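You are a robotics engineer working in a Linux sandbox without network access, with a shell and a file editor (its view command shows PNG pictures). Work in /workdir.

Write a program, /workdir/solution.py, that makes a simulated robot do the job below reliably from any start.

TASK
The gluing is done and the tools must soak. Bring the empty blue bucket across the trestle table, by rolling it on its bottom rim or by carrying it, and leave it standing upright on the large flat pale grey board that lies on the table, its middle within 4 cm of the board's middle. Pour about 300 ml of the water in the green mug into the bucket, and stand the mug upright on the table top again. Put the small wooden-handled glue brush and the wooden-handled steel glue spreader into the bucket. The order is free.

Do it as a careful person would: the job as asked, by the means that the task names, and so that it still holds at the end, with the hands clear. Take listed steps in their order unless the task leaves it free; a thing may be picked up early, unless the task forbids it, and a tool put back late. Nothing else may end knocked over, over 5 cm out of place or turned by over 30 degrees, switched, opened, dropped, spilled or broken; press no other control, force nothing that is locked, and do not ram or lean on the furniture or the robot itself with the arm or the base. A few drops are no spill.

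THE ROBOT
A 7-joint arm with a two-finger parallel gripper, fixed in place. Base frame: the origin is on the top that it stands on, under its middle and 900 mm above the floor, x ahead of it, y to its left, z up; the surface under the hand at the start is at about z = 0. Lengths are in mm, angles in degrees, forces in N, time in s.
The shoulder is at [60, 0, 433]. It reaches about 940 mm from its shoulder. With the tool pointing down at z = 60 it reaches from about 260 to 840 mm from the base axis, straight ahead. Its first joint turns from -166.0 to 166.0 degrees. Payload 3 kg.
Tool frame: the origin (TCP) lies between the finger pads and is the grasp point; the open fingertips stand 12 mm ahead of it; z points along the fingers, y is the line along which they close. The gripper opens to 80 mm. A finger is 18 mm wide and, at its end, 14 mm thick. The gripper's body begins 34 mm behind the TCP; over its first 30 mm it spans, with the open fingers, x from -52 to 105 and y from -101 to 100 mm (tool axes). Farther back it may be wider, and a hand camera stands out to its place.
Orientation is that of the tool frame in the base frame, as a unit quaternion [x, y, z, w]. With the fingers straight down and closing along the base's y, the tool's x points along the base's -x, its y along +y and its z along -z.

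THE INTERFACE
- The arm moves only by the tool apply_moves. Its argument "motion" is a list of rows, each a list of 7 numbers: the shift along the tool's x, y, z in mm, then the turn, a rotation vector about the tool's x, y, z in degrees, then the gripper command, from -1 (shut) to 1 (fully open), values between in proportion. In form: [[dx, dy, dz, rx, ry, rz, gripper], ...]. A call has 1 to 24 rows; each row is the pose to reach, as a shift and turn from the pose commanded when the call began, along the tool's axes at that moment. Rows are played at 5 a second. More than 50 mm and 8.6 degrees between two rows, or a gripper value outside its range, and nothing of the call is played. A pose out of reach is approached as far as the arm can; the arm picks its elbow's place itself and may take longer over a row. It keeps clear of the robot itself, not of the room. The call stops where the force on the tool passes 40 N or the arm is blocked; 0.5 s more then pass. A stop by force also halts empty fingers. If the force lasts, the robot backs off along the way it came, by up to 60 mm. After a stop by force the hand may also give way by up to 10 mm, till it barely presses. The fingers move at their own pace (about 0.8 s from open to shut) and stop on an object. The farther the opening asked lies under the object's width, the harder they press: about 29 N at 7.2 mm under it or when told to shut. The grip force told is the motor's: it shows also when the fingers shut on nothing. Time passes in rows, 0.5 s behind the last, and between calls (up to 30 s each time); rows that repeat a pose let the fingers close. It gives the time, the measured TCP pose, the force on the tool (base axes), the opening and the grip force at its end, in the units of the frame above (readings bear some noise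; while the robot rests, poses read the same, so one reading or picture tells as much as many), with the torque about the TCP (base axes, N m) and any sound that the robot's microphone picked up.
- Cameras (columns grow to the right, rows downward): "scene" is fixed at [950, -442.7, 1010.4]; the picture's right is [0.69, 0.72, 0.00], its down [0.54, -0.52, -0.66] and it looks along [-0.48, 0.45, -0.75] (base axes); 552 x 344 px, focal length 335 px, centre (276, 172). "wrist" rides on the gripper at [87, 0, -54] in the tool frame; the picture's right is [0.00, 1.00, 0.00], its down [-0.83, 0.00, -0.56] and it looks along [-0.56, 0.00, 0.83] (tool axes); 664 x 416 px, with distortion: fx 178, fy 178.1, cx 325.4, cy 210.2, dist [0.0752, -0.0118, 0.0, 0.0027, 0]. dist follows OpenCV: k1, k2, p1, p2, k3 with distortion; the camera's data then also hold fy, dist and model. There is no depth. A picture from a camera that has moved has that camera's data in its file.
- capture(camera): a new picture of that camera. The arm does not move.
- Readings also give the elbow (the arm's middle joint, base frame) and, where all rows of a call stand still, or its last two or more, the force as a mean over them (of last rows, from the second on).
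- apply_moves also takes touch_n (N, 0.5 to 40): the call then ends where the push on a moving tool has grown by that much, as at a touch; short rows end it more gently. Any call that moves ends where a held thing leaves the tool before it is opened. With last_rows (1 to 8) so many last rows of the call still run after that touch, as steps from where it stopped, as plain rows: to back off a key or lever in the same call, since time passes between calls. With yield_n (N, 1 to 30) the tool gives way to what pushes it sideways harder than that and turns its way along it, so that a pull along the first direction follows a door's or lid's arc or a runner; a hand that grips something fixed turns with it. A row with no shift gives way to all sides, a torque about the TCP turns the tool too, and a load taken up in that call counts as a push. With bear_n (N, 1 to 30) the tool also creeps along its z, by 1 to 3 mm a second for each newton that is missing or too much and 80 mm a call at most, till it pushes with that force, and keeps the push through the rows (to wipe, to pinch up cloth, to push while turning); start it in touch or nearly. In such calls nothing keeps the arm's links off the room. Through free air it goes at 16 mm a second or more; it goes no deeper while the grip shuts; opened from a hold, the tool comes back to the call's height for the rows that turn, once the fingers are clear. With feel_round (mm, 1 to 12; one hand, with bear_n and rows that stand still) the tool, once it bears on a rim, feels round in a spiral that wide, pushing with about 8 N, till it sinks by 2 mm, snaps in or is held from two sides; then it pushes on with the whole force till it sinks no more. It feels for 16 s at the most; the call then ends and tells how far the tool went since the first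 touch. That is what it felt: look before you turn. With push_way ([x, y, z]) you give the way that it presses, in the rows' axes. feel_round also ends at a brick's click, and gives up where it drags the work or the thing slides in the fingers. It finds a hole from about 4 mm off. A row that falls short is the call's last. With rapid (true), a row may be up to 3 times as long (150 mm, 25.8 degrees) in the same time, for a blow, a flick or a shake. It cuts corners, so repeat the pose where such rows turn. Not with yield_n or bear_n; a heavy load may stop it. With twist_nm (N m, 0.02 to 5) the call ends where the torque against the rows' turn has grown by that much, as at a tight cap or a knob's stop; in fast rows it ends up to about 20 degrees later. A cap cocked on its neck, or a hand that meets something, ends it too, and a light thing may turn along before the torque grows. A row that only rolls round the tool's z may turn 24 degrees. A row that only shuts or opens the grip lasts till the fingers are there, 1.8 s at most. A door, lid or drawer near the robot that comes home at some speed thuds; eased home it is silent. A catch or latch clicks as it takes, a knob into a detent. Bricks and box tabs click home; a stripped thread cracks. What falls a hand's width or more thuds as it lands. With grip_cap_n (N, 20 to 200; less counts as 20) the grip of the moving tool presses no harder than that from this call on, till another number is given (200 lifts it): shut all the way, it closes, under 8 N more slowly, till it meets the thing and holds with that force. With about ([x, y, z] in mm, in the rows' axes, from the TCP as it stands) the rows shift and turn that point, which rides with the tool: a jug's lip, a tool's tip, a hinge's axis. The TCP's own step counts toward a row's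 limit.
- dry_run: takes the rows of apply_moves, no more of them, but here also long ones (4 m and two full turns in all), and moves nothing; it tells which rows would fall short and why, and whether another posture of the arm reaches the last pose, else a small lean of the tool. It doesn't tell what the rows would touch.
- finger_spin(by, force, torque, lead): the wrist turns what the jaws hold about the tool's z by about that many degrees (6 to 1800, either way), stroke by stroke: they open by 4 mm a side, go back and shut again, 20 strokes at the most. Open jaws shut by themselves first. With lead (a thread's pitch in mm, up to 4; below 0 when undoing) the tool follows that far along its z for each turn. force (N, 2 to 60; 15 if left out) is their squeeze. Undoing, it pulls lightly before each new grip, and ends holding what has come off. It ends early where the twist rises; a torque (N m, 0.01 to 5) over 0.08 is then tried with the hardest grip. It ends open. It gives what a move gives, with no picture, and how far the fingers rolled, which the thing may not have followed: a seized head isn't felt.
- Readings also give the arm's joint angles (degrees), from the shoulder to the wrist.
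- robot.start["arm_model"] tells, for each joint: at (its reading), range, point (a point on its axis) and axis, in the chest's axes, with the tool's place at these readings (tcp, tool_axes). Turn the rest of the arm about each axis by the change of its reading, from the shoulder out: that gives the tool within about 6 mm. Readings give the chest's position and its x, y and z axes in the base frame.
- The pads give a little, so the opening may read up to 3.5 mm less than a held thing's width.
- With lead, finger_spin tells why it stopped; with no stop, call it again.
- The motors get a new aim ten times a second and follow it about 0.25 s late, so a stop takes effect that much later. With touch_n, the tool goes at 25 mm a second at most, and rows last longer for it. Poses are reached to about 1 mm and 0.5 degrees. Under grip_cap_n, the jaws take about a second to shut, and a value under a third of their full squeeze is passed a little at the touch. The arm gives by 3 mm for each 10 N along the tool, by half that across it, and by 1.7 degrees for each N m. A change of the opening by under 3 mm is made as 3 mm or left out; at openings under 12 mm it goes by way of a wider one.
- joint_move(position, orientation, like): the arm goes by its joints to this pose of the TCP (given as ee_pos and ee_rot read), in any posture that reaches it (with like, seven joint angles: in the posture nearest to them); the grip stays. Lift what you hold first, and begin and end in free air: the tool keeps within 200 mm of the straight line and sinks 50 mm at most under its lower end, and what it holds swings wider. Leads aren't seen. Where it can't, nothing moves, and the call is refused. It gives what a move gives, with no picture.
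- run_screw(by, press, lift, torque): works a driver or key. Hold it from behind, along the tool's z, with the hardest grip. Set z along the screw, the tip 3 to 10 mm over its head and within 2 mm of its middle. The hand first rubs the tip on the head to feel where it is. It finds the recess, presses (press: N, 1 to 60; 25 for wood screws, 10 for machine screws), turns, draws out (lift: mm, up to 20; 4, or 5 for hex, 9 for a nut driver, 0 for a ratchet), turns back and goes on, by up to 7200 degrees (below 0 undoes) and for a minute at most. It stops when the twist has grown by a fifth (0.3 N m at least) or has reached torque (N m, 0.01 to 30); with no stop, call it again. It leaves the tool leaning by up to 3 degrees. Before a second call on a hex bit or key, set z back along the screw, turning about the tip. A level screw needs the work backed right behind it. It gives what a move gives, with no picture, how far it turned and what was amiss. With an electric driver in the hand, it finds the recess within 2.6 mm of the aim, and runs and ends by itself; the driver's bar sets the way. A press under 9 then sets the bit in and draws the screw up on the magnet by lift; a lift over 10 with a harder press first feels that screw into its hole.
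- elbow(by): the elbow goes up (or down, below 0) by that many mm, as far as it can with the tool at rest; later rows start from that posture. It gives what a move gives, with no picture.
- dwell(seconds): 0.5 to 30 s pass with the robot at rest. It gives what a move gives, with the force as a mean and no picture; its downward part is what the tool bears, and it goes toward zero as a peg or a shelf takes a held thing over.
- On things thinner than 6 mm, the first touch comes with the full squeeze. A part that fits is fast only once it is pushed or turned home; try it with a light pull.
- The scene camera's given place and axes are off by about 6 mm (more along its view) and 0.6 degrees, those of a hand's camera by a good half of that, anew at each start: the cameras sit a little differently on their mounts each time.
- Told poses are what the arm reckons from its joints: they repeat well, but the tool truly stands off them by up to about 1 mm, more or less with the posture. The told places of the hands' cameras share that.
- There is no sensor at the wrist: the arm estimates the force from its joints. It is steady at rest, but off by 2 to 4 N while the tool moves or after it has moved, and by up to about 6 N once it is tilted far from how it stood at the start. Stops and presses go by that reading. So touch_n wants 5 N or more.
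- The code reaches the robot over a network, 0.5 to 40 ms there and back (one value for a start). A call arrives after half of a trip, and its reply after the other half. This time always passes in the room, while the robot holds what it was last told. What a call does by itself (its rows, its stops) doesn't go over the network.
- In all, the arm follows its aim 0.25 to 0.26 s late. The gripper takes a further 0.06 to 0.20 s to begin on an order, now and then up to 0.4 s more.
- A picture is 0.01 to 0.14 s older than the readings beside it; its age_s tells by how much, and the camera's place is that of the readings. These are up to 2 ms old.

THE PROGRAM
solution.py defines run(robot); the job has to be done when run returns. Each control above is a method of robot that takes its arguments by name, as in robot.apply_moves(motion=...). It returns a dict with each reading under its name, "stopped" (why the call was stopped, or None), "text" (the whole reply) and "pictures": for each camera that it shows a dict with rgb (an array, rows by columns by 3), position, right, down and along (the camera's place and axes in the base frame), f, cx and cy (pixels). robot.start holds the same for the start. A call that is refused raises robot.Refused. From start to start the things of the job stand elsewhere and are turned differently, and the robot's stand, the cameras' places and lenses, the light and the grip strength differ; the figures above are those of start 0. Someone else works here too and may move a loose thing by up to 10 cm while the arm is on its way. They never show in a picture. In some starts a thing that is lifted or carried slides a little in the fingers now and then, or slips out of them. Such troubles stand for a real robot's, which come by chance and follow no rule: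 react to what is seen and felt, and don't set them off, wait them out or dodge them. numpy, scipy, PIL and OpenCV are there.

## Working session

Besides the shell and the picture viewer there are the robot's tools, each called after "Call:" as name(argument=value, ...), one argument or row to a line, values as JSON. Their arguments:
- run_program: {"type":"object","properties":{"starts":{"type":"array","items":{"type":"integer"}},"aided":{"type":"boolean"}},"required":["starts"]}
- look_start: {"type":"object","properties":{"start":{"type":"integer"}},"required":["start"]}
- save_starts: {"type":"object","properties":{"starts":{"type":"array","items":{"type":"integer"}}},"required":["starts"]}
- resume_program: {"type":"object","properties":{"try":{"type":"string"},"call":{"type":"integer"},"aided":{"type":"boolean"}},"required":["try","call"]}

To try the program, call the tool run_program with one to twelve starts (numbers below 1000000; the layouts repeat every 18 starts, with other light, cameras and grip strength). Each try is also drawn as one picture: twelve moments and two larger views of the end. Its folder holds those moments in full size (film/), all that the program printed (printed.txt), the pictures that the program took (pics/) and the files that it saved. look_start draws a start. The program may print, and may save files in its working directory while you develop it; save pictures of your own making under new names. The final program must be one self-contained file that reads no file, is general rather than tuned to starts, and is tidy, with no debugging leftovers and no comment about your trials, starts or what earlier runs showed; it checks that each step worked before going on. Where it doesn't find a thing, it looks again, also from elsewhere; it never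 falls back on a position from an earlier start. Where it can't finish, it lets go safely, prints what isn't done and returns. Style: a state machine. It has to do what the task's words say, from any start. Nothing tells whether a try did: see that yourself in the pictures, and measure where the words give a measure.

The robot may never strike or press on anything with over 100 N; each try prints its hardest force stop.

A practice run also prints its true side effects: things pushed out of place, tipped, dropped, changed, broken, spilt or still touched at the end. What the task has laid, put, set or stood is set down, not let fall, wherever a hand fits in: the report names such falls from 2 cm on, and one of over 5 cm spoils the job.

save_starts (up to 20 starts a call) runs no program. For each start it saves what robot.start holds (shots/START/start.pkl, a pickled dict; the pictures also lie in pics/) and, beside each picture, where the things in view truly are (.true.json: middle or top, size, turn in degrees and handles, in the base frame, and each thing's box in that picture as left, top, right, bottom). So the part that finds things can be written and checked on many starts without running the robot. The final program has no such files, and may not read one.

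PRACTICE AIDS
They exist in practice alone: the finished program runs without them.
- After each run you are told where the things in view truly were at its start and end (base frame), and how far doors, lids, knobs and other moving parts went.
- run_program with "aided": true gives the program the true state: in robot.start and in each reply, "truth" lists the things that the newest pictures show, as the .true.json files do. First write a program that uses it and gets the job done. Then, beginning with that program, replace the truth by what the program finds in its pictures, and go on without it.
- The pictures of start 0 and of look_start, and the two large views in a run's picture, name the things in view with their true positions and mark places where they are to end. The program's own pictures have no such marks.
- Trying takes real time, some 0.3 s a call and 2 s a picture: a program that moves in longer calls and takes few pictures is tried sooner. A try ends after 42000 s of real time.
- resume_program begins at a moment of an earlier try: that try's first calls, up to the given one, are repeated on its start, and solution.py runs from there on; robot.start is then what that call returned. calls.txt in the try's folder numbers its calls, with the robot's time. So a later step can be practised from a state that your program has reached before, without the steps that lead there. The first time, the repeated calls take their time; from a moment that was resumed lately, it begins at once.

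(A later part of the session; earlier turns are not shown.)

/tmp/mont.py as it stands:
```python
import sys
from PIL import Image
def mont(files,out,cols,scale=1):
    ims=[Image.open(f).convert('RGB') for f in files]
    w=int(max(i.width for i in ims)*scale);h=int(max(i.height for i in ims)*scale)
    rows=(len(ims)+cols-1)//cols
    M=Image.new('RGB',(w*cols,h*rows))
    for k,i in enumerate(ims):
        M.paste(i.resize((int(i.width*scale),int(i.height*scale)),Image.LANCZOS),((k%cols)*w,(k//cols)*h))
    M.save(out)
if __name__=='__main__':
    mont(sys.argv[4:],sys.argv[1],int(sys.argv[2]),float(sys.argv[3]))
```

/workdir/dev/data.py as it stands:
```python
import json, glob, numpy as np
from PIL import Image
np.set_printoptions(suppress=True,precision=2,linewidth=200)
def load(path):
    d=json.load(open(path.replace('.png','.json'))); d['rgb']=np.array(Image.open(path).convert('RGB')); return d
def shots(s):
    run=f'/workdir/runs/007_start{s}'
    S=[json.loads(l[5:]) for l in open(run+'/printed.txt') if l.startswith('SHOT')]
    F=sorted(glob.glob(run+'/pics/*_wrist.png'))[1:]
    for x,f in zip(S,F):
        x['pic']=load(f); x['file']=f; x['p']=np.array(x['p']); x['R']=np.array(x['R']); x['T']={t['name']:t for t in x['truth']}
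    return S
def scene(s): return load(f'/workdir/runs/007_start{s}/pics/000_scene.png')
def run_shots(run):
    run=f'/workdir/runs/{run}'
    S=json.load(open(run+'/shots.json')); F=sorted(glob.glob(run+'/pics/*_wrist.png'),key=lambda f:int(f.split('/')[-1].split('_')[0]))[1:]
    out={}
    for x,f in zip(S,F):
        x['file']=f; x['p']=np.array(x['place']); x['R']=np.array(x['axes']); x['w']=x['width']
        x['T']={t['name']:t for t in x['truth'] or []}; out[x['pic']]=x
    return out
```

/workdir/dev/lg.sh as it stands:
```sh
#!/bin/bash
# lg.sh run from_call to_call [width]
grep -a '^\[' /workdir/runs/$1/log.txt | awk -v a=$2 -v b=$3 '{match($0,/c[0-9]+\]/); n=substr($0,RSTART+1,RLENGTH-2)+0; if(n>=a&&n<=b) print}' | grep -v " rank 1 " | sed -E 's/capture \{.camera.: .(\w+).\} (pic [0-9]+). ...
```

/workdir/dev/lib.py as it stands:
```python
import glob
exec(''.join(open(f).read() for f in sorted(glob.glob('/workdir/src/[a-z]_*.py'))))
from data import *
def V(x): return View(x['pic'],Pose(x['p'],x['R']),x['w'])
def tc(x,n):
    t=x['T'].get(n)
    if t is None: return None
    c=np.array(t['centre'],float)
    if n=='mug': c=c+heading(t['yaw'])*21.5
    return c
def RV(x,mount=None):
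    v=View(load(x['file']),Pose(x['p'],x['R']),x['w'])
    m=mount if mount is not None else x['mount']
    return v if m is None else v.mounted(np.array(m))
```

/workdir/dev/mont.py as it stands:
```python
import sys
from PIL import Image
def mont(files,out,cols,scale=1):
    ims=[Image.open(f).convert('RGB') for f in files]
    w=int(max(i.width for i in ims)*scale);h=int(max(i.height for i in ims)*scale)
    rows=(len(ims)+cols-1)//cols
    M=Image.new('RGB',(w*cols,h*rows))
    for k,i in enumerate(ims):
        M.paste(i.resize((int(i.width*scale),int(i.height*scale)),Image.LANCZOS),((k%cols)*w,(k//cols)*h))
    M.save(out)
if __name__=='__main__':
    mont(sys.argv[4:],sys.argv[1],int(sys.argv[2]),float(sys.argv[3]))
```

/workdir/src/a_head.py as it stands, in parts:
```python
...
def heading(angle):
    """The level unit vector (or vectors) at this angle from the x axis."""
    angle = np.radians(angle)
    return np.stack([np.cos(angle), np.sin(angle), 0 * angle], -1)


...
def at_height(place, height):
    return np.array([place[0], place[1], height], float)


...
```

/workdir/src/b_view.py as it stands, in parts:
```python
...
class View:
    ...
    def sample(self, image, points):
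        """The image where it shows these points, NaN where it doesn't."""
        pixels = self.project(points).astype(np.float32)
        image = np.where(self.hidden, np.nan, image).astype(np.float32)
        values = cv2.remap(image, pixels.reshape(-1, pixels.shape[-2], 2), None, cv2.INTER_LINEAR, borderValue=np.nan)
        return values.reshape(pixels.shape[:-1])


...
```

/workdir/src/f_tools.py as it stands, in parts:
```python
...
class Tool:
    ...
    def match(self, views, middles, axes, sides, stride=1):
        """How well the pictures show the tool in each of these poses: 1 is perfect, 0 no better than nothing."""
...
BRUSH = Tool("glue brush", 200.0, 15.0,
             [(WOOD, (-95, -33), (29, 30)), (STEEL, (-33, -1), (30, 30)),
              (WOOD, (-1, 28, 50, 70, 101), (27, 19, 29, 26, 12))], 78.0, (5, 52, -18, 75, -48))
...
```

```bash
cd /workdir && grep -a -B3 "SETBACK.*left the tool" runs/011_start*/log.txt | grep -a "apply_moves\|joint_move" | grep -a "left the tool" | sed -E 's/runs.011_//; s/.log.txt//; s/ +/ /g; s/q \[[^]]*\]//; s/the held thing left the tool; the commanded pose is now the measured one//' | cut -c1-150; dev/lg.sh 011_start15 168 190 150 | grep -v "find_round\|scene pic"
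```

```text
start1-[ 274.6 c131] apply_moves 13 {} -> [545.4 175.6 210.6] w 0.0 F [-0.5 1.4 0.5]  stopped in row 10:  
start1-[ 312.6 c154] apply_moves 11 {} -> [489.7 224.5 65.5] w 0.0 F [-0.8 0.9 -0.7]  stopped in row 5:  
start1-[ 483.8 c249] apply_moves 11 {} -> [409.8 261.5 101. ] w 0.0 F [ 0.3 0.2 -1.7]  stopped in row 8:  
start1-[ 783.0 c416] apply_moves 11 {} -> [453.8 235. 66.4] w 0.0 F [-2.1 1.8 0.2]  stopped in row 5:  
start1-[ 822.1 c439] apply_moves 11 {} -> [456.6 233.6 110.1] w 0.0 F [-1.6 2.2 1.3]  stopped in row 8:  
start11-[ 49.6 c26] apply_moves 8 {} -> [ 483.1 -245.9 281.4] w 0.0 F [-0.8 -1.3 1.7]  stopped in row 8:  
start11-[ 716.4 c366] apply_moves 11 {} -> [543.5 -95.3 104.5] w 0.0 F [-1. -0.5 2.3]  stopped in row 8:  
start11-[ 756.9 c389] apply_moves 11 {} -> [ 490. -185.1 143.2] w 0.0 F [1.1 0.4 0.5]  stopped in row 11:  
start11-[ 796.0 c412] apply_moves 11 {} -> [ 511.7 -187.6 63.7] w 0.0 F [-0.2 -0.6 0.8]  stopped in row 5:  
start15-[ 52.2 c27] apply_moves 11 {} -> [ 460. -302.5 323.1] w 0.0 F [-0.9 -0.2 1.4]  stopped in row 4:  
start15-[ 445.6 c204] apply_moves 11 {} -> [457.6 173.9 122.2] w 0.0 F [ 0.3 -1.1 0.6]  stopped in row 9:  
start4-[ 297.4 c141] apply_moves 11 {} -> [ 516.7 -140.6 86.8] w 0.0 F [-0.7 0. -1.4]  stopped in row 6:  
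start4-[ 620.0 c331] apply_moves 13 {} -> [ 520.6 -124.2 241.8] w 0.0 F [-0.9 -0.2 -0.8]  stopped in row 4:  
start4-[ 659.7 c355] apply_moves 13 {} -> [ 594.1 -117.9 299.4] w 0.0 F [-0.3 -0.7 -0.1]  stopped in row 6:  
start9-[ 375.6 c178] apply_moves 11 {} -> [413.9 228.1 84. ] w 0.0 F [ 2.5 1.5 -0.4]  stopped in row 6:  
start9-[ 479.2 c235] apply_moves 13 {} -> [602.7 204.3 230.6] w 0.0 F [-0.1 -0.1 -2.4]  stopped in row 4:  
start9-[ 519.6 c259] apply_moves 13 {} -> [599. 205.6 402.6] w 0.4 F [-0.3 1.2 -1.6]  stopped in row 10:  
[ 373.2 c168] mv 4 -> [847.1 60.9 60.2] w 45.6 F [ 0.6 -0.3 1.6] q [ 9 75 -7 55 -1 42 86] 
[ 373.2 c169] wrist pic 54
[ 373.2 c169] find_tools => {glue brush: ([846.7 62.9 0. ], 283.48)} (0.5s)
[ 374.4 c170] mv 1 -> [848.3 58.1 48.5] w 45.6 F [ 0. -0.8 1.7] q [ 9 77 -7 53 -1 42 85] 
[ 376.1 c171] mv 6 {'touch_n': 8} -> [847.3 58.6 20.2] w 45.6 F [-0.2 -1.5 3.2] q [ 9 83 -7 46 -1 43 86] 
[ 378.1 c172] mv 5 -> [847.3 58.7 20.3] w 21.6 F [ 0.1 -1.3 3.7] q [ 9 83 -7 46 -1 43 86] 
[ 378.1 c173] wrist pic 55
[ 380.8 c174] mv 11 -> [848. 57.7 149.4] w 21.6 F [ 1. -0.9 0.9] q [10 62 -8 65 -1 45 85] 
[ 380.8 c174] STATE ferry_tool
[ 380.8 c174] rank 900 -> 424 ([380. 120. 0.], 20) q [ 19. -1. 2. 107. 0. 109. 0.] (0.4s)
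[ 380.8 c174] rank 200 -> 41 ([530. 150. 0.], 160) q [ 11. 10. 1. 94. -2. 87. -147.] (0.2s)
[ 380.8 c175] wrist pic 56
[ 380.8 c175] before laying glue brush true [848.0, 65.0, 136.0] yaw -77.0 tilt 1 [848. 57.7 149.4]
[ 385.3 c176] mv 15 -> [658.1 44.9 499.7] w 21.4 F [-0.9 -0.9 0.2] q [ 14 2 -8 108 -8 62 86] 
[ 391.5 c177] jm -> [624.1 115.7 499.9] w 21.4 F [-1. -1.8 -0.4] q [ 10 10 2 94 -2 87 -146] 
[ 394.6 c178] mv 13 -> [623.8 117.8 124.6] w 21.4 F [-0.5 0. 0.9] q [ 10 38 2 111 -4 41 -145] 
[ 398.1 c179] mv 15 -> [528.9 150.7 47.3] w 21.4 F [-0.2 -0.1 0.6] q [ 16 41 2 125 -4 25 -138] 
[ 400.7 c180] mv 10 {'touch_n': 8} -> [525.1 151.1 21.3] w 21.4 F [0.2 0.2 0.9] q [ 16 45 2 123 -5 23 -138] TOUCH row 10
[ 402.2 c181] mv 3 -> [525.1 151. 21.3] w 46.4 F [0.4 0.3 0.7] q [ 16 45 2 123 -5 23 -138] 
[ 403.8 c182] mv 5 -> [525.1 151.2 92.4] w 46.4 F [ 0.6 -0.2 -0.7] q [ 14 34 3 128 -5 29 -138] 
[ 403.8 c182] STATE survey
[ 406.5 c183] mv 11 -> [527.1 151.4 399.7] w 46.4 F [-0.5 -0.8 0. ] q [ 10 -2 8 124 0 69 -142] 
[ 408.0 c184] mv 3 -> [527.2 151.4 399.6] w 80.1 F [-0.6 -0.9 0. ] q [ 10 -2 8 124 0 69 -142] 
[ 412.3 c185] jm -> [239.4 514.3 542.5] w 80.1 F [0.3 0.2 0.7] q [ 62 9 9 89 1 100 6] 
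[ 412.3 c186] wrist pic 57
[ 415.4 c187] jm -> [558.9 99.2 542.9] w 80.1 F [-0.3 -0.3 0.4] q [ 27 2 -17 97 1 98 1] 
[ 415.4 c188] wrist pic 58
[ 418.9 c189] jm -> [ 401.3 -400.5 542.5] w 80.1 F [0.6 0.5 0.8] q [-40 5 -9 93 -1 98 -5] 
[ 418.9 c190] wrist pic 59
[ 418.9 c190] handle_bearing => -152.00 (0.0s)
```

```bash
cd /workdir && show(){ grep -a '^\[' runs/$1/log.txt | awk -v a=$2 -v b=$3 '{match($0,/c[0-9]+\]/); n=substr($0,RSTART+1,RLENGTH-2)+0; if(n>=a&&n<=b) print}' | grep -a "find_tools\|SETB\|rank.*(.*,.*,.*,.*) q" -B1 | grep -a "find_tools\|wrist\|SETB\|rank" | sed -E 's/capture .*pic ([0-9]+).*(glue brush: \([^)]*\)).*/pic \1 \2/; s/ +/ /g' | cut -c1-130; }; show 011_start12 100 260 | head -60; echo; n=$(grep -a -m1 "hand's way" runs/011_start4/log.txt | sed -E 's/.* c([0-9]+)\].*/\1/'); dev/lg.sh 011_start4 $((n-9)) $n;  show 011_start4 $((n-9)) $((n+6)); grep -a wrist runs/011_start4/log.txt | grep -a -A1 " c$((n-4))\]" | grep -ao "glue brush: ([^)]*)"
```

```text
[ 220.3 c100] find_tools => {glue spreader: ([545.9 236.4 0. ], 283.00), glue brush: ([804.4 66.6 0. ], 309.52)} (3.4s)
[ 220.3 c100] rank 240 -> 149 (5, 0, 8, 0) q [ 7. 4. 0. 104. -7. 67. 60.] (0.2s)
[ 232.5 c104] pic 33 glue brush: ([808. 67. 8.], -51.00)
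[ 232.5 c104] find_tools => {glue brush: ([806.8 66.9 0. ], 309.28)} (0.6s)
[ 234.5 c106] pic 34 glue brush: ([808. 67. 8.], -51.00)
[ 234.5 c106] find_tools => {} (0.5s)
[ 234.5 c106] SETBACK grip_tool the glue brush no longer lies where it was
[ 251.9 c118] find_tools => {glue spreader: ([545.4 236.8 0. ], 283.48), glue brush: ([804.4 66.6 0. ], 309.52)} (3.1s)
[ 251.9 c118] rank 240 -> 149 (5, 0, 8, 0) q [ 7. 4. 0. 104. -7. 67. 60.] (0.1s)
[ 264.0 c122] pic 40 glue brush: ([808. 67. 8.], -51.00)
[ 264.0 c122] find_tools => {glue brush: ([806.8 66.9 0. ], 309.28)} (0.6s)
[ 266.0 c124] pic 41 glue brush: ([808. 67. 8.], -51.00)
[ 266.0 c124] find_tools => {} (0.6s)
[ 266.0 c124] SETBACK grip_tool the glue brush no longer lies where it was
[ 283.7 c136] find_tools => {glue spreader: ([545.9 236.8 0. ], 283.00), glue brush: ([804.4 66.6 0. ], 309.52)} (3.1s)
[ 283.7 c136] rank 240 -> 149 (5, 0, 8, 0) q [ 7. 4. 0. 104. -7. 67. 60.] (0.1s)
[ 295.8 c140] pic 47 glue brush: ([808. 67. 8.], -51.00)
[ 295.8 c140] find_tools => {glue brush: ([806.8 66.5 0. ], 309.76)} (0.5s)
[ 297.6 c142] pic 48 glue brush: ([808. 67. 8.], -51.00)
[ 297.6 c142] find_tools => {} (0.5s)
[ 297.6 c142] SETBACK grip_tool the glue brush no longer lies where it was
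[ 316.1 c154] find_tools => {glue spreader: ([545.9 236.8 0. ], 283.00), glue brush: ([804.9 66.1 0. ], 309.52)} (3.2s)
[ 316.1 c154] rank 1 -> 1 (85.00, 0, -36.00, 0) q [ 5. -4. 0. 116. 37. 77. 70.] (0.0s)
[ 327.2 c158] pic 54 glue brush: ([808. 67. 8.], -51.00)
[ 327.2 c158] find_tools => {glue spreader: ([546.9 234. 0. ], 283.00)} (0.6s)
[ 329.1 c160] pic 55 glue brush: ([808. 67. 8.], -51.00)
[ 329.1 c160] find_tools => {glue spreader: ([547.6 233.6 0. ], 283.00)} (0.5s)
[ 385.3 c187] find_tools => {glue brush: ([804.4 66.6 0. ], 309.52)} (1.5s)
[ 385.3 c187] rank 240 -> 149 (5, 0, 8, 0) q [ 7. 4. 0. 104. -7. 67. 60.] (0.1s)
[ 395.9 c191] pic 64 glue brush: ([808. 67. 8.], -51.00)
[ 395.9 c191] find_tools => {glue brush: ([806.8 66.5 0. ], 309.76)} (0.3s)
[ 397.6 c193] pic 65 glue brush: ([808. 67. 8.], -51.00)
[ 397.6 c193] find_tools => {} (0.3s)
[ 397.6 c193] SETBACK grip_tool the glue brush no longer lies where it was
[ 415.3 c205] find_tools => {glue brush: ([804.4 66.6 0. ], 309.52)} (1.5s)
[ 415.3 c205] rank 240 -> 149 (5, 0, 8, 0) q [ 7. 4. 0. 104. -7. 67. 60.] (0.1s)
[ 425.4 c209] pic 71 glue brush: ([808. 67. 8.], -51.00)
[ 425.4 c209] find_tools => {glue brush: ([807.3 67.4 0. ], 309.28)} (0.2s)
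[ 427.1 c211] pic 72 glue brush: ([808. 67. 8.], -51.00)
[ 427.1 c211] find_tools => {} (0.3s)
[ 427.1 c211] SETBACK grip_tool the glue brush no longer lies where it was
[ 444.1 c223] find_tools => {glue brush: ([804.4 66.9 0. ], 309.52)} (1.6s)
[ 444.1 c223] rank 240 -> 149 (5, 0, 8, 0) q [ 7. 4. 0. 104. -7. 67. 60.] (0.1s)
[ 454.9 c227] pic 78 glue brush: ([808. 67. 8.], -51.00)
[ 454.9 c227] find_tools => {glue brush: ([806.8 67.2 0. ], 309.28)} (0.3s)
[ 456.6 c229] pic 79 glue brush: ([808. 67. 8.], -51.00)
[ 456.6 c229] find_tools => {} (0.3s)
[ 456.6 c229] SETBACK grip_tool the glue brush no longer lies where it was
[ 474.2 c241] find_tools => {glue brush: ([804.4 66.1 0. ], 309.28)} (1.5s)
[ 474.2 c241] rank 240 -> 149 (5, 0, 8, 0) q [ 7. 4. 0. 104. -7. 67. 60.] (0.1s)
[ 484.7 c245] pic 85 glue brush: ([808. 67. 8.], -51.00)
[ 484.7 c245] find_tools => {glue brush: ([806.8 67.1 0. ], 309.28)} (0.3s)
[ 486.4 c247] pic 86 glue brush: ([808. 67. 8.], -51.00)
[ 486.4 c247] find_tools => {} (0.3s)
[ 486.4 c247] SETBACK grip_tool the glue brush no longer lies where it was
[ 503.7 c259] find_tools => {glue brush: ([804.9 66.9 0. ], 309.52)} (1.6s)
[ 503.7 c259] rank 240 -> 149 (5, 180, -8, 0) q [ 6. 4. 1. 104. -7. 67. -120.] (0.1s)

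[ 563.5 c297] wrist pic 85
[ 563.5 c297] find_round bucket => [103.5 502.2 0. ] (0.1s)
[ 563.5 c297] wood_in_bucket => 0 (0.0s)
[ 563.5 c297] STATE locate_tools
[ 563.5 c297] find_tools => {glue spreader: ([559.1 270.3 0. ], 236.52), glue brush: ([469.8 -88.7 0. ], 0.00)} (3.1s)
[ 563.5 c297] STATE grip_tool
[ 570.0 c298] jm -> [547.8 -89. 500.3] w 80.0 F [-0.1 0.1 -0.5] q [ -5 13 -3 90 -5 113 -9] 
[ 571.6 c299] mv 3 -> [547.8 -89. 500.2] w 46.0 F [ 0. 0.2 -0.4] q [ -5 13 -3 90 -5 113 -9] 
[ 574.5 c300] mv 12 -> [546.5 -88. 146.9] w 46.0 F [0.3 0.2 0.3] q [ -7 37 -1 108 -5 71 -6] 
[ 574.5 c301] wrist pic 86
[ 574.5 c301] find_tools => {glue brush: ([471.5 -89.9 0. ], -0.48)} (0.5s)
[ 576.2 c302] mv 3 -> [549.7 -90.5 57. ] w 46.0 F [0.4 0.3 0.5] q [ -8 49 -1 103 -4 64 -5] 
[ 576.2 c303] wrist pic 87
[ 576.2 c303] find_tools => {glue brush: ([474.6 -93.4 0. ], 0.00)} (0.5s)
[ 577.5 c304] mv 1 -> [553.1 -93.6 47.2] w 46.0 F [ 0.5 -0.8 -0.1] q [ -8 51 -1 101 -5 64 -6] 
[ 579.3 c305] mv 7 {'touch_n': 8} -> [552.8 -93.7 27.7] w 46.0 F [1.1 0.8 1.6] q [ -8 54 -1 100 -5 62 -6] TOUCH row 6
[ 580.4 c306] mv 3 {'touch_n': 8} -> [552.8 -93.8 27.7] w 46.0 F [ 0. -0.5 1.2] q [-8 54 -1 99 -5 62 -6] TOUCH row 2
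[ 580.4 c306] SETBACK grip_tool something is in the hand's way
[ 580.4 c306] STATE recover
[ 563.5 c297] find_tools => {glue spreader: ([559.1 270.3 0. ], 236.52), glue brush: ([469.8 -88.7 0. ], 0.00)} (3.1s)
[ 563.5 c297] rank 1 -> 1 (78.00, 0, -36.00, 0) q [ -7. 13. -1. 90. -5. 113. -9.] (0.0s)
[ 574.5 c301] pic 86 glue brush: ([470. -90. 8.], 0.00)
[ 574.5 c301] find_tools => {glue brush: ([471.5 -89.9 0. ], -0.48)} (0.5s)
[ 576.2 c303] pic 87 glue brush: ([ 512. -120. 8.], -2.00)
[ 576.2 c303] find_tools => {glue brush: ([474.6 -93.4 0. ], 0.00)} (0.5s)
[ 580.4 c306] SETBACK grip_tool something is in the hand's way
```

```bash
cd /workdir/dev && python3 - <<'P'
from lib import *
from mont import mont
S=run_shots('011_start12'); T=run_shots('011_start15')
ks=[k for k in T if T[k]['state']=='grip_tool']; print(ks)
for k in (33,34):
    v=RV(S[k]); t=S[k]['T']['glue brush']; m=at_height(t['centre'],10)
    print(BRUSH.match([v],m[None],heading(t['yaw'])[None],heading(t['yaw']+90)[None]))
    pts=m+BRUSH.along[:,None]*heading(t['yaw'])+BRUSH.across[:,None]*heading(t['yaw']+90)
    seen=np.isfinite(v.sample(v.tool_warmth,pts[None]))[0]; print('shown',seen[BRUSH.warmth>0.11].mean())
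mont([S[33]['file'],S[34]['file'],T[ks[-1]]['file'],T[ks[-1]-4]['file']],'/tmp/m.png',2,1.1)
print(T[ks[-1]]['T']['glue brush'])
P
```

```text
[53, 54, 55, 62, 63, 64, 70, 76, 82, 88, 94, 100, 106, 112, 118]
[0.83]
shown 1.0
[0.31]
shown 1.0
{'name': 'glue brush', 'centre': [505.0, 138.0, 15.0], 'size': [200.0, 30.0, 15.0], 'yaw': 149.0, 'tilt': 90, 'foot_top_z': [0.0, 30.0]}
```

View /tmp/m.png

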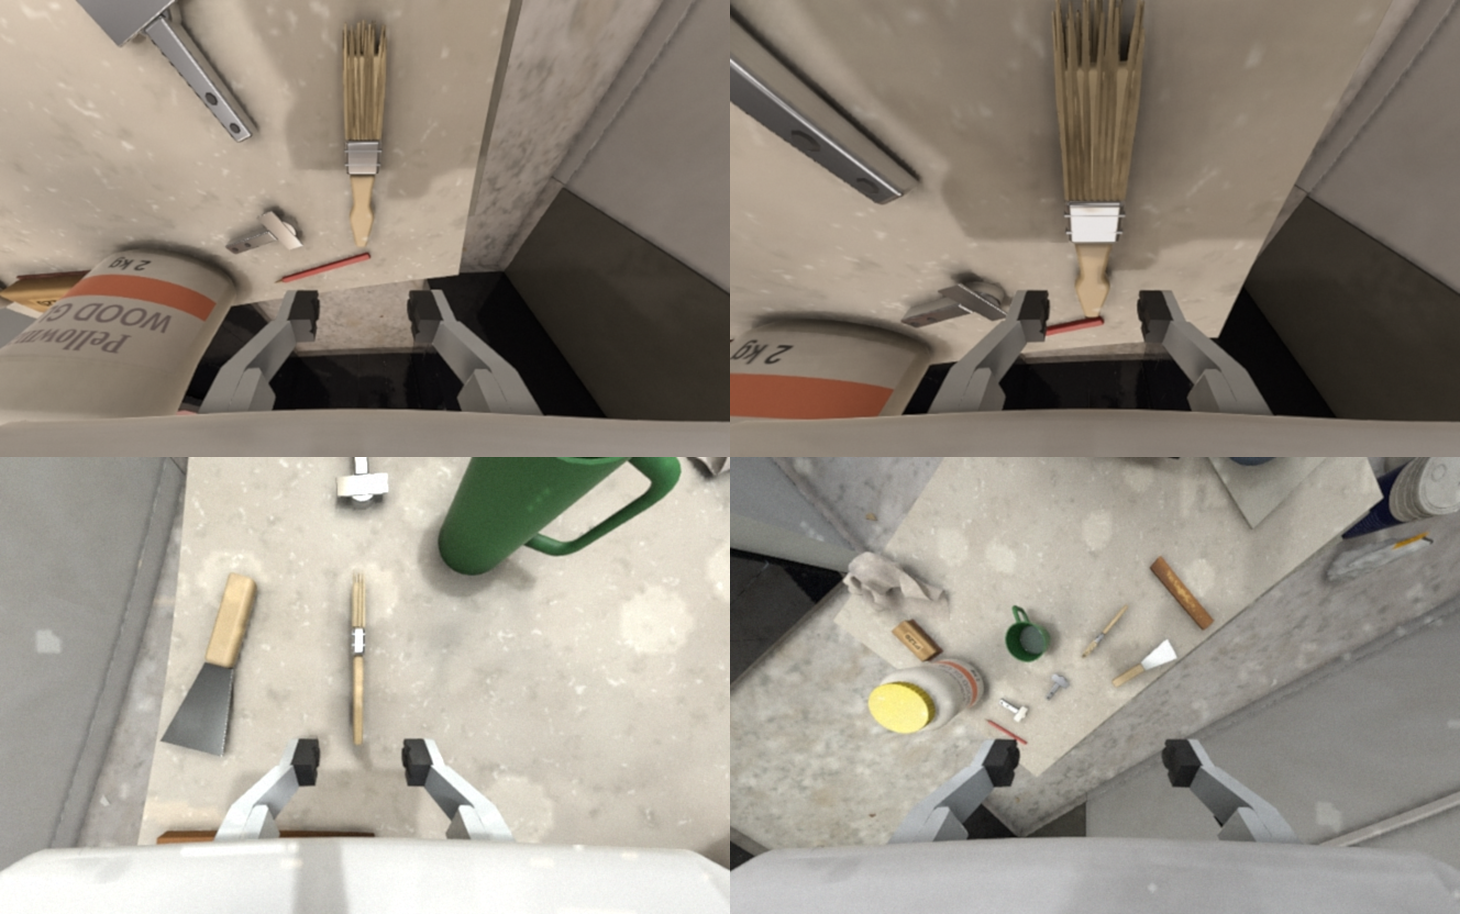

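```bash
cd /workdir && wc -l src/* && cat build.sh && cat src/a_head.py src/b_view.py
```

```text
  103 src/a_head.py
  110 src/b_view.py
  125 src/c_round.py
   38 src/d_mug.py
   59 src/e_board.py
  153 src/f_tools.py
  222 src/g_arm.py
   74 src/h_grips.py
  499 src/i_job.py
 1383 total
#!/bin/bash
# build.sh final | pour | nopour
cd /workdir
cat src/[a-z]_*.py > solution.py
if [ "$1" != final ]; then
  echo "NO_POUR = $([ "$1" = nopour ] && echo True || echo False); VERBOSE = True" >> solution.py
  echo "STATES = '$(python3 - <<'P'
import re
s=open('/workdir/src/i_job.py').read()
names=set(re.findall(r'(?:return|else|=) self\.(\w+)(?=\s|$)',s))
defs=set(re.findall(r'def (\w+)\(self\):',s))
print(' '.join(sorted(names&defs)))
P
)'" >> solution.py
  cat dev/tail.py >> solution.py
fi
python3 -m py_compile solution.py && grep '^STATES' solution.py; awk 'length>120 && FILENAME ~ /src/ {print FILENAME": "FNR}' src/*.py
"""Stand the bucket on the board, pour 300 ml of water into it and put the two glue tools in to soak.

Lengths are in mm, angles in degrees, places in the robot's base frame.
"""
from collections import Counter, namedtuple
from itertools import product

import cv2
import numpy as np
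from scipy import ndimage
from scipy.optimize import least_squares
from scipy.spatial import ConvexHull
from scipy.spatial.transform import Rotation


class Setback(Exception):
    """A step didn't go as it should."""


# ---------------------------------------------------------------- geometry

UP = np.array([0.0, 0.0, 1.0])
Pose = namedtuple("Pose", "place axes")


def unit(vector):
    vector = np.asarray(vector, float)
    return vector / np.linalg.norm(vector)


def wrap(angle):
    return (angle + 180) % 360 - 180


def heading(angle):
    """The level unit vector (or vectors) at this angle from the x axis."""
    angle = np.radians(angle)
    return np.stack([np.cos(angle), np.sin(angle), 0 * angle], -1)


def bearing(vector):
    return float(np.degrees(np.arctan2(vector[1], vector[0])))


def span(vectors):
    """The level length of a vector (or of vectors)."""
    return np.hypot(vectors[..., 0], vectors[..., 1])


def at_height(place, height):
    return np.array([place[0], place[1], height], float)


def turn(axis, angle):
    return Rotation.from_rotvec(unit(axis) * np.radians(angle)).as_matrix()


def turn_between(start, end):
    """The rotation vector, in degrees and in the first axes, that leads from them to the second."""
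    return np.degrees(Rotation.from_matrix(start.T @ end).as_rotvec())


def pointing(yaw, lean=0.0):
    """Hand axes with the fingers leaning from straight down toward yaw and the camera on the other side."""
    sine, cosine = np.sin(np.radians(lean)), np.cos(np.radians(lean))
    way = heading(yaw)
    return np.column_stack([-cosine * way - sine * UP, [-way[1], way[0], 0.0], sine * way - cosine * UP])


def raised(pose, by):
    return Pose(pose.place + UP * by, pose.axes)


def overhead(pose, height):
    """The pose taken up to this height, and shifted out or in where the arm can't go straight up from it."""
    radius = span(pose.place)
    return Pose(at_height(pose.place * np.clip(radius, 430, 660) / radius, height), pose.axes)


def straight(start, end, count):
    """Even steps from one pose to another."""
    rotation = np.radians(turn_between(start.axes, end.axes))
    return [Pose(start.place + (end.place - start.place) * part,
                 start.axes @ Rotation.from_rotvec(rotation * part).as_matrix())
            for part in np.arange(1, count + 1) / count]


def swing(start, end, count):
    """Even steps from one pose to another on an arc round the robot."""
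    first, last = ((bearing(pose.place), span(pose.place)) for pose in (start, end))
    polar = np.linspace(first, last, count + 1)[1:]
    return [Pose(at_height(heading(angle) * radius, pose.place[2]), pose.axes)
            for (angle, radius), pose in zip(polar, straight(start, end, count))]


def climb(score, start, steps, rounds):
    """The best score near the start and where it is, by ever finer grids."""
    offsets = np.array(list(product((-2, -1, 0, 1, 2), repeat=len(start)))) * np.asarray(steps, float)
    for _ in range(rounds):
        scores = score(start + offsets)
        start, offsets = start + offsets[np.argmax(scores)], offsets / 2.5
    return scores.max(), start


# ---------------------------------------------------------------- pictures

class View:
    """One picture with its camera's geometry and its colour measures."""

    def __init__(self, picture, hand=None, opening=0.0):
        self.told_origin = np.array(picture["position"], float)
        self.told_axes = np.array([unit(picture[key]) for key in ("right", "down", "along")])
        self.origin, self.axes = self.told_origin, self.told_axes
        self.focal = np.array([picture["f"], picture.get("fy") or picture["f"]], float)
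        self.centre = np.array([picture["cx"], picture["cy"]], float) - 0.5
        self.dist = np.zeros(5) if picture.get("dist") is None else np.array(picture["dist"], float)
        rgb = cv2.GaussianBlur(np.asarray(picture["rgb"], np.float32)[..., :3], (0, 0), 0.6)
        self.pixels = np.stack(np.meshgrid(np.arange(rgb.shape[1]), np.arange(rgb.shape[0])), -1).astype(float)
        level = rgb.mean(2)
        pale = (level > np.percentile(level, 50)) & (level < 245)
        rgb /= np.median(rgb[pale] / level[pale, None], axis=0)
        self.hand = hand
        self.hidden = np.zeros(level.shape, bool) if hand is None else self._behind_hand(opening)
        red, green, blue = (np.ascontiguousarray(layer) for layer in np.moveaxis(rgb, 2, 0))
        self.light = np.log((red + green + blue) / 3 + 8)
        self.table_light = np.percentile(self.light[~self.hidden], 75)
        self.blue = (blue - red) / (blue + red + 16)
        self.green = (green - np.maximum(red, blue)) / (green + 10)
        self.yellow = (np.minimum(1.15 * red, green) - blue) / (green + 10)
        self.warm = (red - blue) / (red + 10)
        self.tool_warmth = np.where(self.green > 0.1, np.nan, np.maximum(self.warm, -0.07))

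    def _behind_hand(self, opening):
        """The pixels that may show the fingers or the gripper's body."""
        camera, rays = (self.origin - self.hand.place) @ self.hand.axes, self.rays(self.pixels) @ self.hand.axes
        hidden = np.zeros(rays.shape[:2], bool)
        for x in (12.0, 0.0, -12.0):
            hit = camera + rays * ((x - camera[0]) / np.minimum(rays[..., :1], -1e-3))
            side, ahead = np.abs(hit[..., 1]) - opening / 2, hit[..., 2]
            hidden |= (ahead < 21) & (side > -7) & (side < 24 + (12 - ahead) * 0.9) | (ahead < -19)
        return hidden

    def mounted(self, error):
        """Allow for how the camera sits on its mount: a shift and a turn in its own axes."""
        self.origin = self.told_origin + error[:3] @ self.told_axes
        self.axes = Rotation.from_rotvec(np.radians(error[3:])).as_matrix().T @ self.told_axes
        return self

    def _distort(self, xy):
        k1, k2, p1, p2, k3 = self.dist
        x, y = xy[..., 0], xy[..., 1]
        rr = x * x + y * y
        radial = 1 + rr * (k1 + rr * (k2 + rr * k3))
        return np.stack([x * radial + 2 * p1 * x * y + p2 * (rr + 2 * x * x),
                         y * radial + p1 * (rr + 2 * y * y) + 2 * p2 * x * y], -1)

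    def project(self, points):
        """Pixels of base-frame points; those outside the lens's field land far off the picture."""
        local = (np.asarray(points, float) - self.origin) @ self.axes.T
        xy = local[..., :2] / np.maximum(local[..., 2:], 1e-3)
        inside = (xy ** 2).sum(-1, keepdims=True) < 4.8
        return np.where(inside, self._distort(np.where(inside, xy, 0)) * self.focal + self.centre, -1e4)

    def rays(self, pixels):
        seen = (np.asarray(pixels, float) - self.centre) / self.focal
        xy = seen.copy()
        for _ in range(8):
            xy += (seen - self._distort(xy)) * 0.85
        return np.concatenate([xy, np.ones(xy.shape[:-1] + (1,))], -1) @ self.axes

    def on_plane(self, pixels, height):
        rays = self.rays(pixels)
        return self.origin + rays * ((height - self.origin[2]) / np.minimum(rays[..., 2:], -1e-3))

    def sample(self, image, points):
        """The image where it shows these points, NaN where it doesn't."""
        pixels = self.project(points).astype(np.float32)
        image = np.where(self.hidden, np.nan, image).astype(np.float32)
        values = cv2.remap(image, pixels.reshape(-1, pixels.shape[-2], 2), None, cv2.INTER_LINEAR, borderValue=np.nan)
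        return values.reshape(pixels.shape[:-1])


class Grid:
    """A square of level cells round a place; rows run along y and columns along x."""

    def __init__(self, middle, reach, cell):
        steps = np.arange(-int(reach / cell), int(reach / cell) + 1) * float(cell)
        x, y = np.meshgrid(middle[0] + steps, middle[1] + steps)
        self.cell = cell
        self.points = np.stack([x, y, 0 * x], -1)

    def at(self, height):
        return self.points + UP * height

    def disc(self, radius):
        steps = np.arange(-int(radius / self.cell), int(radius / self.cell) + 1) * self.cell
        return (np.hypot(*np.meshgrid(steps, steps)) <= radius).astype(np.float32)

    def read(self, image, points):
        """The image's values at the cells nearest to these points."""
        index = np.rint((np.asarray(points)[..., :2] - self.points[0, 0, :2]) / self.cell).astype(int)
        index = np.clip(index, 0, len(self.points) - 1)
        return image[index[..., 1], index[..., 0]]


def correlate(image, kernel):
    return cv2.filter2D(np.asarray(image, np.float32), -1, np.asarray(kernel, np.float32),
                        borderType=cv2.BORDER_CONSTANT)


def peak(image):
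    return np.unravel_index(np.argmax(image), image.shape)
```

```bash
cd /workdir && cat src/f_tools.py
```

```text
# ---------------------------------------------------------------- the two tools

WOOD, STEEL = 0.22, -0.07
UNDER_TCP = 9.0  # how far a pinched tool's middle line passes under the TCP


class Tool:
    """A tool's flat outline: stations run from its middle toward the handle's end."""

    def __init__(self, name, length, thickness, parts, end_station, stations):
        self.name, self.length, self.thickness = name, length, thickness
        self.end_station, self.stations = end_station, stations
        along, across = np.meshgrid(np.arange(-length / 2 - 14, length / 2 + 15, 4), np.arange(-28, 29, 4))
        warmth = np.zeros(along.shape)
        for colour, places, widths in parts:
            inside = np.minimum(np.interp(along, places, widths) / 2 - np.abs(across),
                                np.minimum(along - places[0], places[-1] - along))
            warmth += colour * np.clip(0.5 + inside / 6, 0, 1)
        self.along, self.across, self.warmth = along.ravel(), across.ravel(), warmth.ravel()

    def match(self, views, middles, axes, sides, stride=1):
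        """How well the pictures show the tool in each of these poses: 1 is perfect, 0 no better than nothing."""
        along, across, model = self.along[::stride], self.across[::stride], self.warmth[::stride]
        points = middles[:, None] + along[:, None] * axes[:, None] + across[:, None] * sides[:, None]
        explained = total = shown = 0
        for view in views:
            warm = view.sample(view.tool_warmth, points)
            seen = np.isfinite(warm)
            count = np.maximum(seen.sum(1, keepdims=True), 1)
            error = np.nan_to_num(warm - model)
            expected = seen * (model - (seen * model).sum(1, keepdims=True) / count)
            error = seen * (error - error.sum(1, keepdims=True) / count)
            total += (expected ** 2).sum(1)
            explained += (expected ** 2 - error ** 2).sum(1)
            shown = np.maximum(shown, seen @ (model > WOOD / 2).astype(float) / (model > WOOD / 2).sum())
        return explained / (total + 1e-6) * np.minimum(1, shown / 0.8)


BRUSH = Tool("glue brush", 200.0, 15.0,
             [(WOOD, (-95, -33), (29, 30)), (STEEL, (-33, -1), (30, 30)),
              (WOOD, (-1, 28, 50, 70, 101), (27, 19, 29, 26, 12))], 78.0, (5, 52, -18, 75, -48))
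SPREADER = Tool("glue spreader", 210.0, 18.0,
                [(STEEL, (-105, -4), (70, 34)), (WOOD, (-4, 106), (32, 32))], 85.0, (35, 18, 55, 80))
Lying = namedtuple("Lying", "middle yaw")


def tool_guesses(views, tool, handles):
    """The tool's best few poses with its handle at one of these places, each with its fit."""
    def score(poses, stride=1):
        middles = np.column_stack([poses[:, :2], np.full(len(poses), 0.65 * tool.thickness)])
        return tool.match(views, middles, heading(poses[:, 2]), heading(poses[:, 2] + 90), stride)

    poses = np.array([np.column_stack([(handles - 55 * heading(yaw))[:, :2], np.full(len(handles), yaw)])
                      for yaw in range(0, 360, 10)])
    scores, poses = np.concatenate([score(batch, 4) for batch in poses]), poses.reshape(-1, 3)
    for _ in range(6):
        rough = poses[np.argmax(scores)]
        scores[(span(poses - rough) < 40) & (np.abs(wrap(poses[:, 2] - rough[2])) < 35)] = -np.inf
        fit, pose = climb(score, rough, (3, 3, 3), 3)
        yield fit, Lying(at_height(pose, 0), pose[2])


def blade_shows(views, lying):
    """From 0 to 1, how clearly any picture shows the spreader's blade lighter or darker than both sides of it."""
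    line = lying.middle + UP * 4 + np.linspace(-93, -43, 8)[:, None] * heading(lying.yaw)
    bands = line + np.array([[-49, -45, -41], [-15, 0, 15], [41, 45, 49]])[..., None, None] * heading(lying.yaw + 90)
    contrast = 0.0
    for view in views:
        light = view.sample(view.light, bands).reshape(3, -1)
        if np.isfinite(light).mean(1).min() > 0.5:
            left, blade, right = np.nanmedian(light, 1)
            contrast = max(contrast, abs(np.median([blade - left, blade - right, 0])))
    return min(1.0, contrast / 0.15)


def find_tools(views, tools, least, middle=WORK_AREA[0], reach=WORK_AREA[1]):
    """How each of these tools lies, as far as the pictures show it; one handle is never taken for two tools."""
    grid = Grid(middle, reach, 8)
    layers = np.array([view.sample(view.tool_warmth, grid.at(10)) for view in views])
    wooden = ((layers > 0.55 * WOOD) & (layers < 1.6 * WOOD)).sum(0) > 0.4 * np.maximum(np.isfinite(layers).sum(0), 1)
    handles = grid.points[ndimage.binary_opening(wooden, np.ones((2, 2))) & in_reach(grid.points)][:2500]
    if not len(handles):
        return {}
    found = {}
    guesses = [(fit - (0.25 * (1 - blade_shows(views, lying)) if tool is SPREADER else 0), tool, lying)
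               for tool in tools for fit, lying in tool_guesses(views, tool, handles) if fit > least]
    for _, tool, lying in sorted(guesses, key=lambda guess: -guess[0]):
        if tool not in found and all(apart(lying, other) > 20 for other in found.values()):
            found[tool] = lying
    return found


def apart(one, other):
    """How near the middle lines of two lying tools come."""
    stations = np.linspace(-90, 90, 13)[:, None]
    first, second = (lying.middle + stations * heading(lying.yaw) for lying in (one, other))
    return np.linalg.norm(first[:, None] - second, axis=2).min()


def tool_in_hand(view, tool, slant):
    """The fit, the tip's place in the hand's axes and the slant from the fingers' line of a tool held by its end."""
    hand = view.hand

    def in_hand(guesses):
        slants = np.radians(guesses[:, :1])
        forward = np.hstack([np.sin(slants), 0 * slants, np.cos(slants)])
        return forward * guesses[:, 1:] + np.cross(forward, [0, 1, 0]) * UNDER_TCP, forward

    def score(guesses):
        middles, forward = in_hand(guesses)
        sides = np.tile(hand.axes[:, 1], (len(guesses), 1))
        fits = tool.match([view], hand.place + middles @ hand.axes.T, -forward @ hand.axes.T, sides)
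        return fits - 3e-4 * (guesses[:, 1] - tool.end_station) ** 2

    fit, found = max((climb(score, np.array([slant - drop, tool.end_station]), (5, 6), 3) for drop in (0, 22, 44)),
                     key=lambda result: result[0])
    middle, forward = (part[0] for part in in_hand(found[None]))
    return fit, middle + forward * tool.length / 2, found[0]


def wood_in_bucket(view, foot):
    """How many pixels of a picture from above show wood in the bucket; thin runs of glue don't count."""
    inside = span(view.on_plane(view.pixels, foot[2] + BUCKET.height) - foot) < BUCKET.foot_radius
    return int(ndimage.binary_opening(inside & (view.warm > 0.07) & ~view.hidden, np.ones((3, 3))).sum())


class Clutter:
    """Where on the table's plane something lies, or no picture shows what is there."""

    def __init__(self, views):
        self.grid = Grid(*WORK_AREA, 3)
        busy = seen = 0
        for view in views:
            light, warm = (view.sample(image, self.grid.at(4)) for image in (view.light, view.warm))
            known = ndimage.binary_erosion(np.isfinite(light), iterations=3)
            light = np.nan_to_num(light)
            contrast = ndimage.maximum_filter(light, 5) - ndimage.minimum_filter(light, 5)
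            odd = (contrast > 0.25) | (np.abs(warm - 0.02) > 0.11) | (light < view.table_light - 0.8)
            busy, seen = busy + (odd & known), seen + known
        self.taken = ndimage.binary_opening(busy > np.minimum(0.5 * seen, 1.5) - (seen == 0), np.ones((2, 2)))
        self.distance = None
        self.leave_out([])

    def leave_out(self, discs):
        """Count these discs (middle, radius) as bare from now on."""
        for middle, radius in discs:
            self.taken &= span(self.grid.points - middle) > radius
        self.distance = ndimage.distance_transform_edt(~self.taken) * self.grid.cell

    def room(self, places):
        return self.grid.read(self.distance, places)
```

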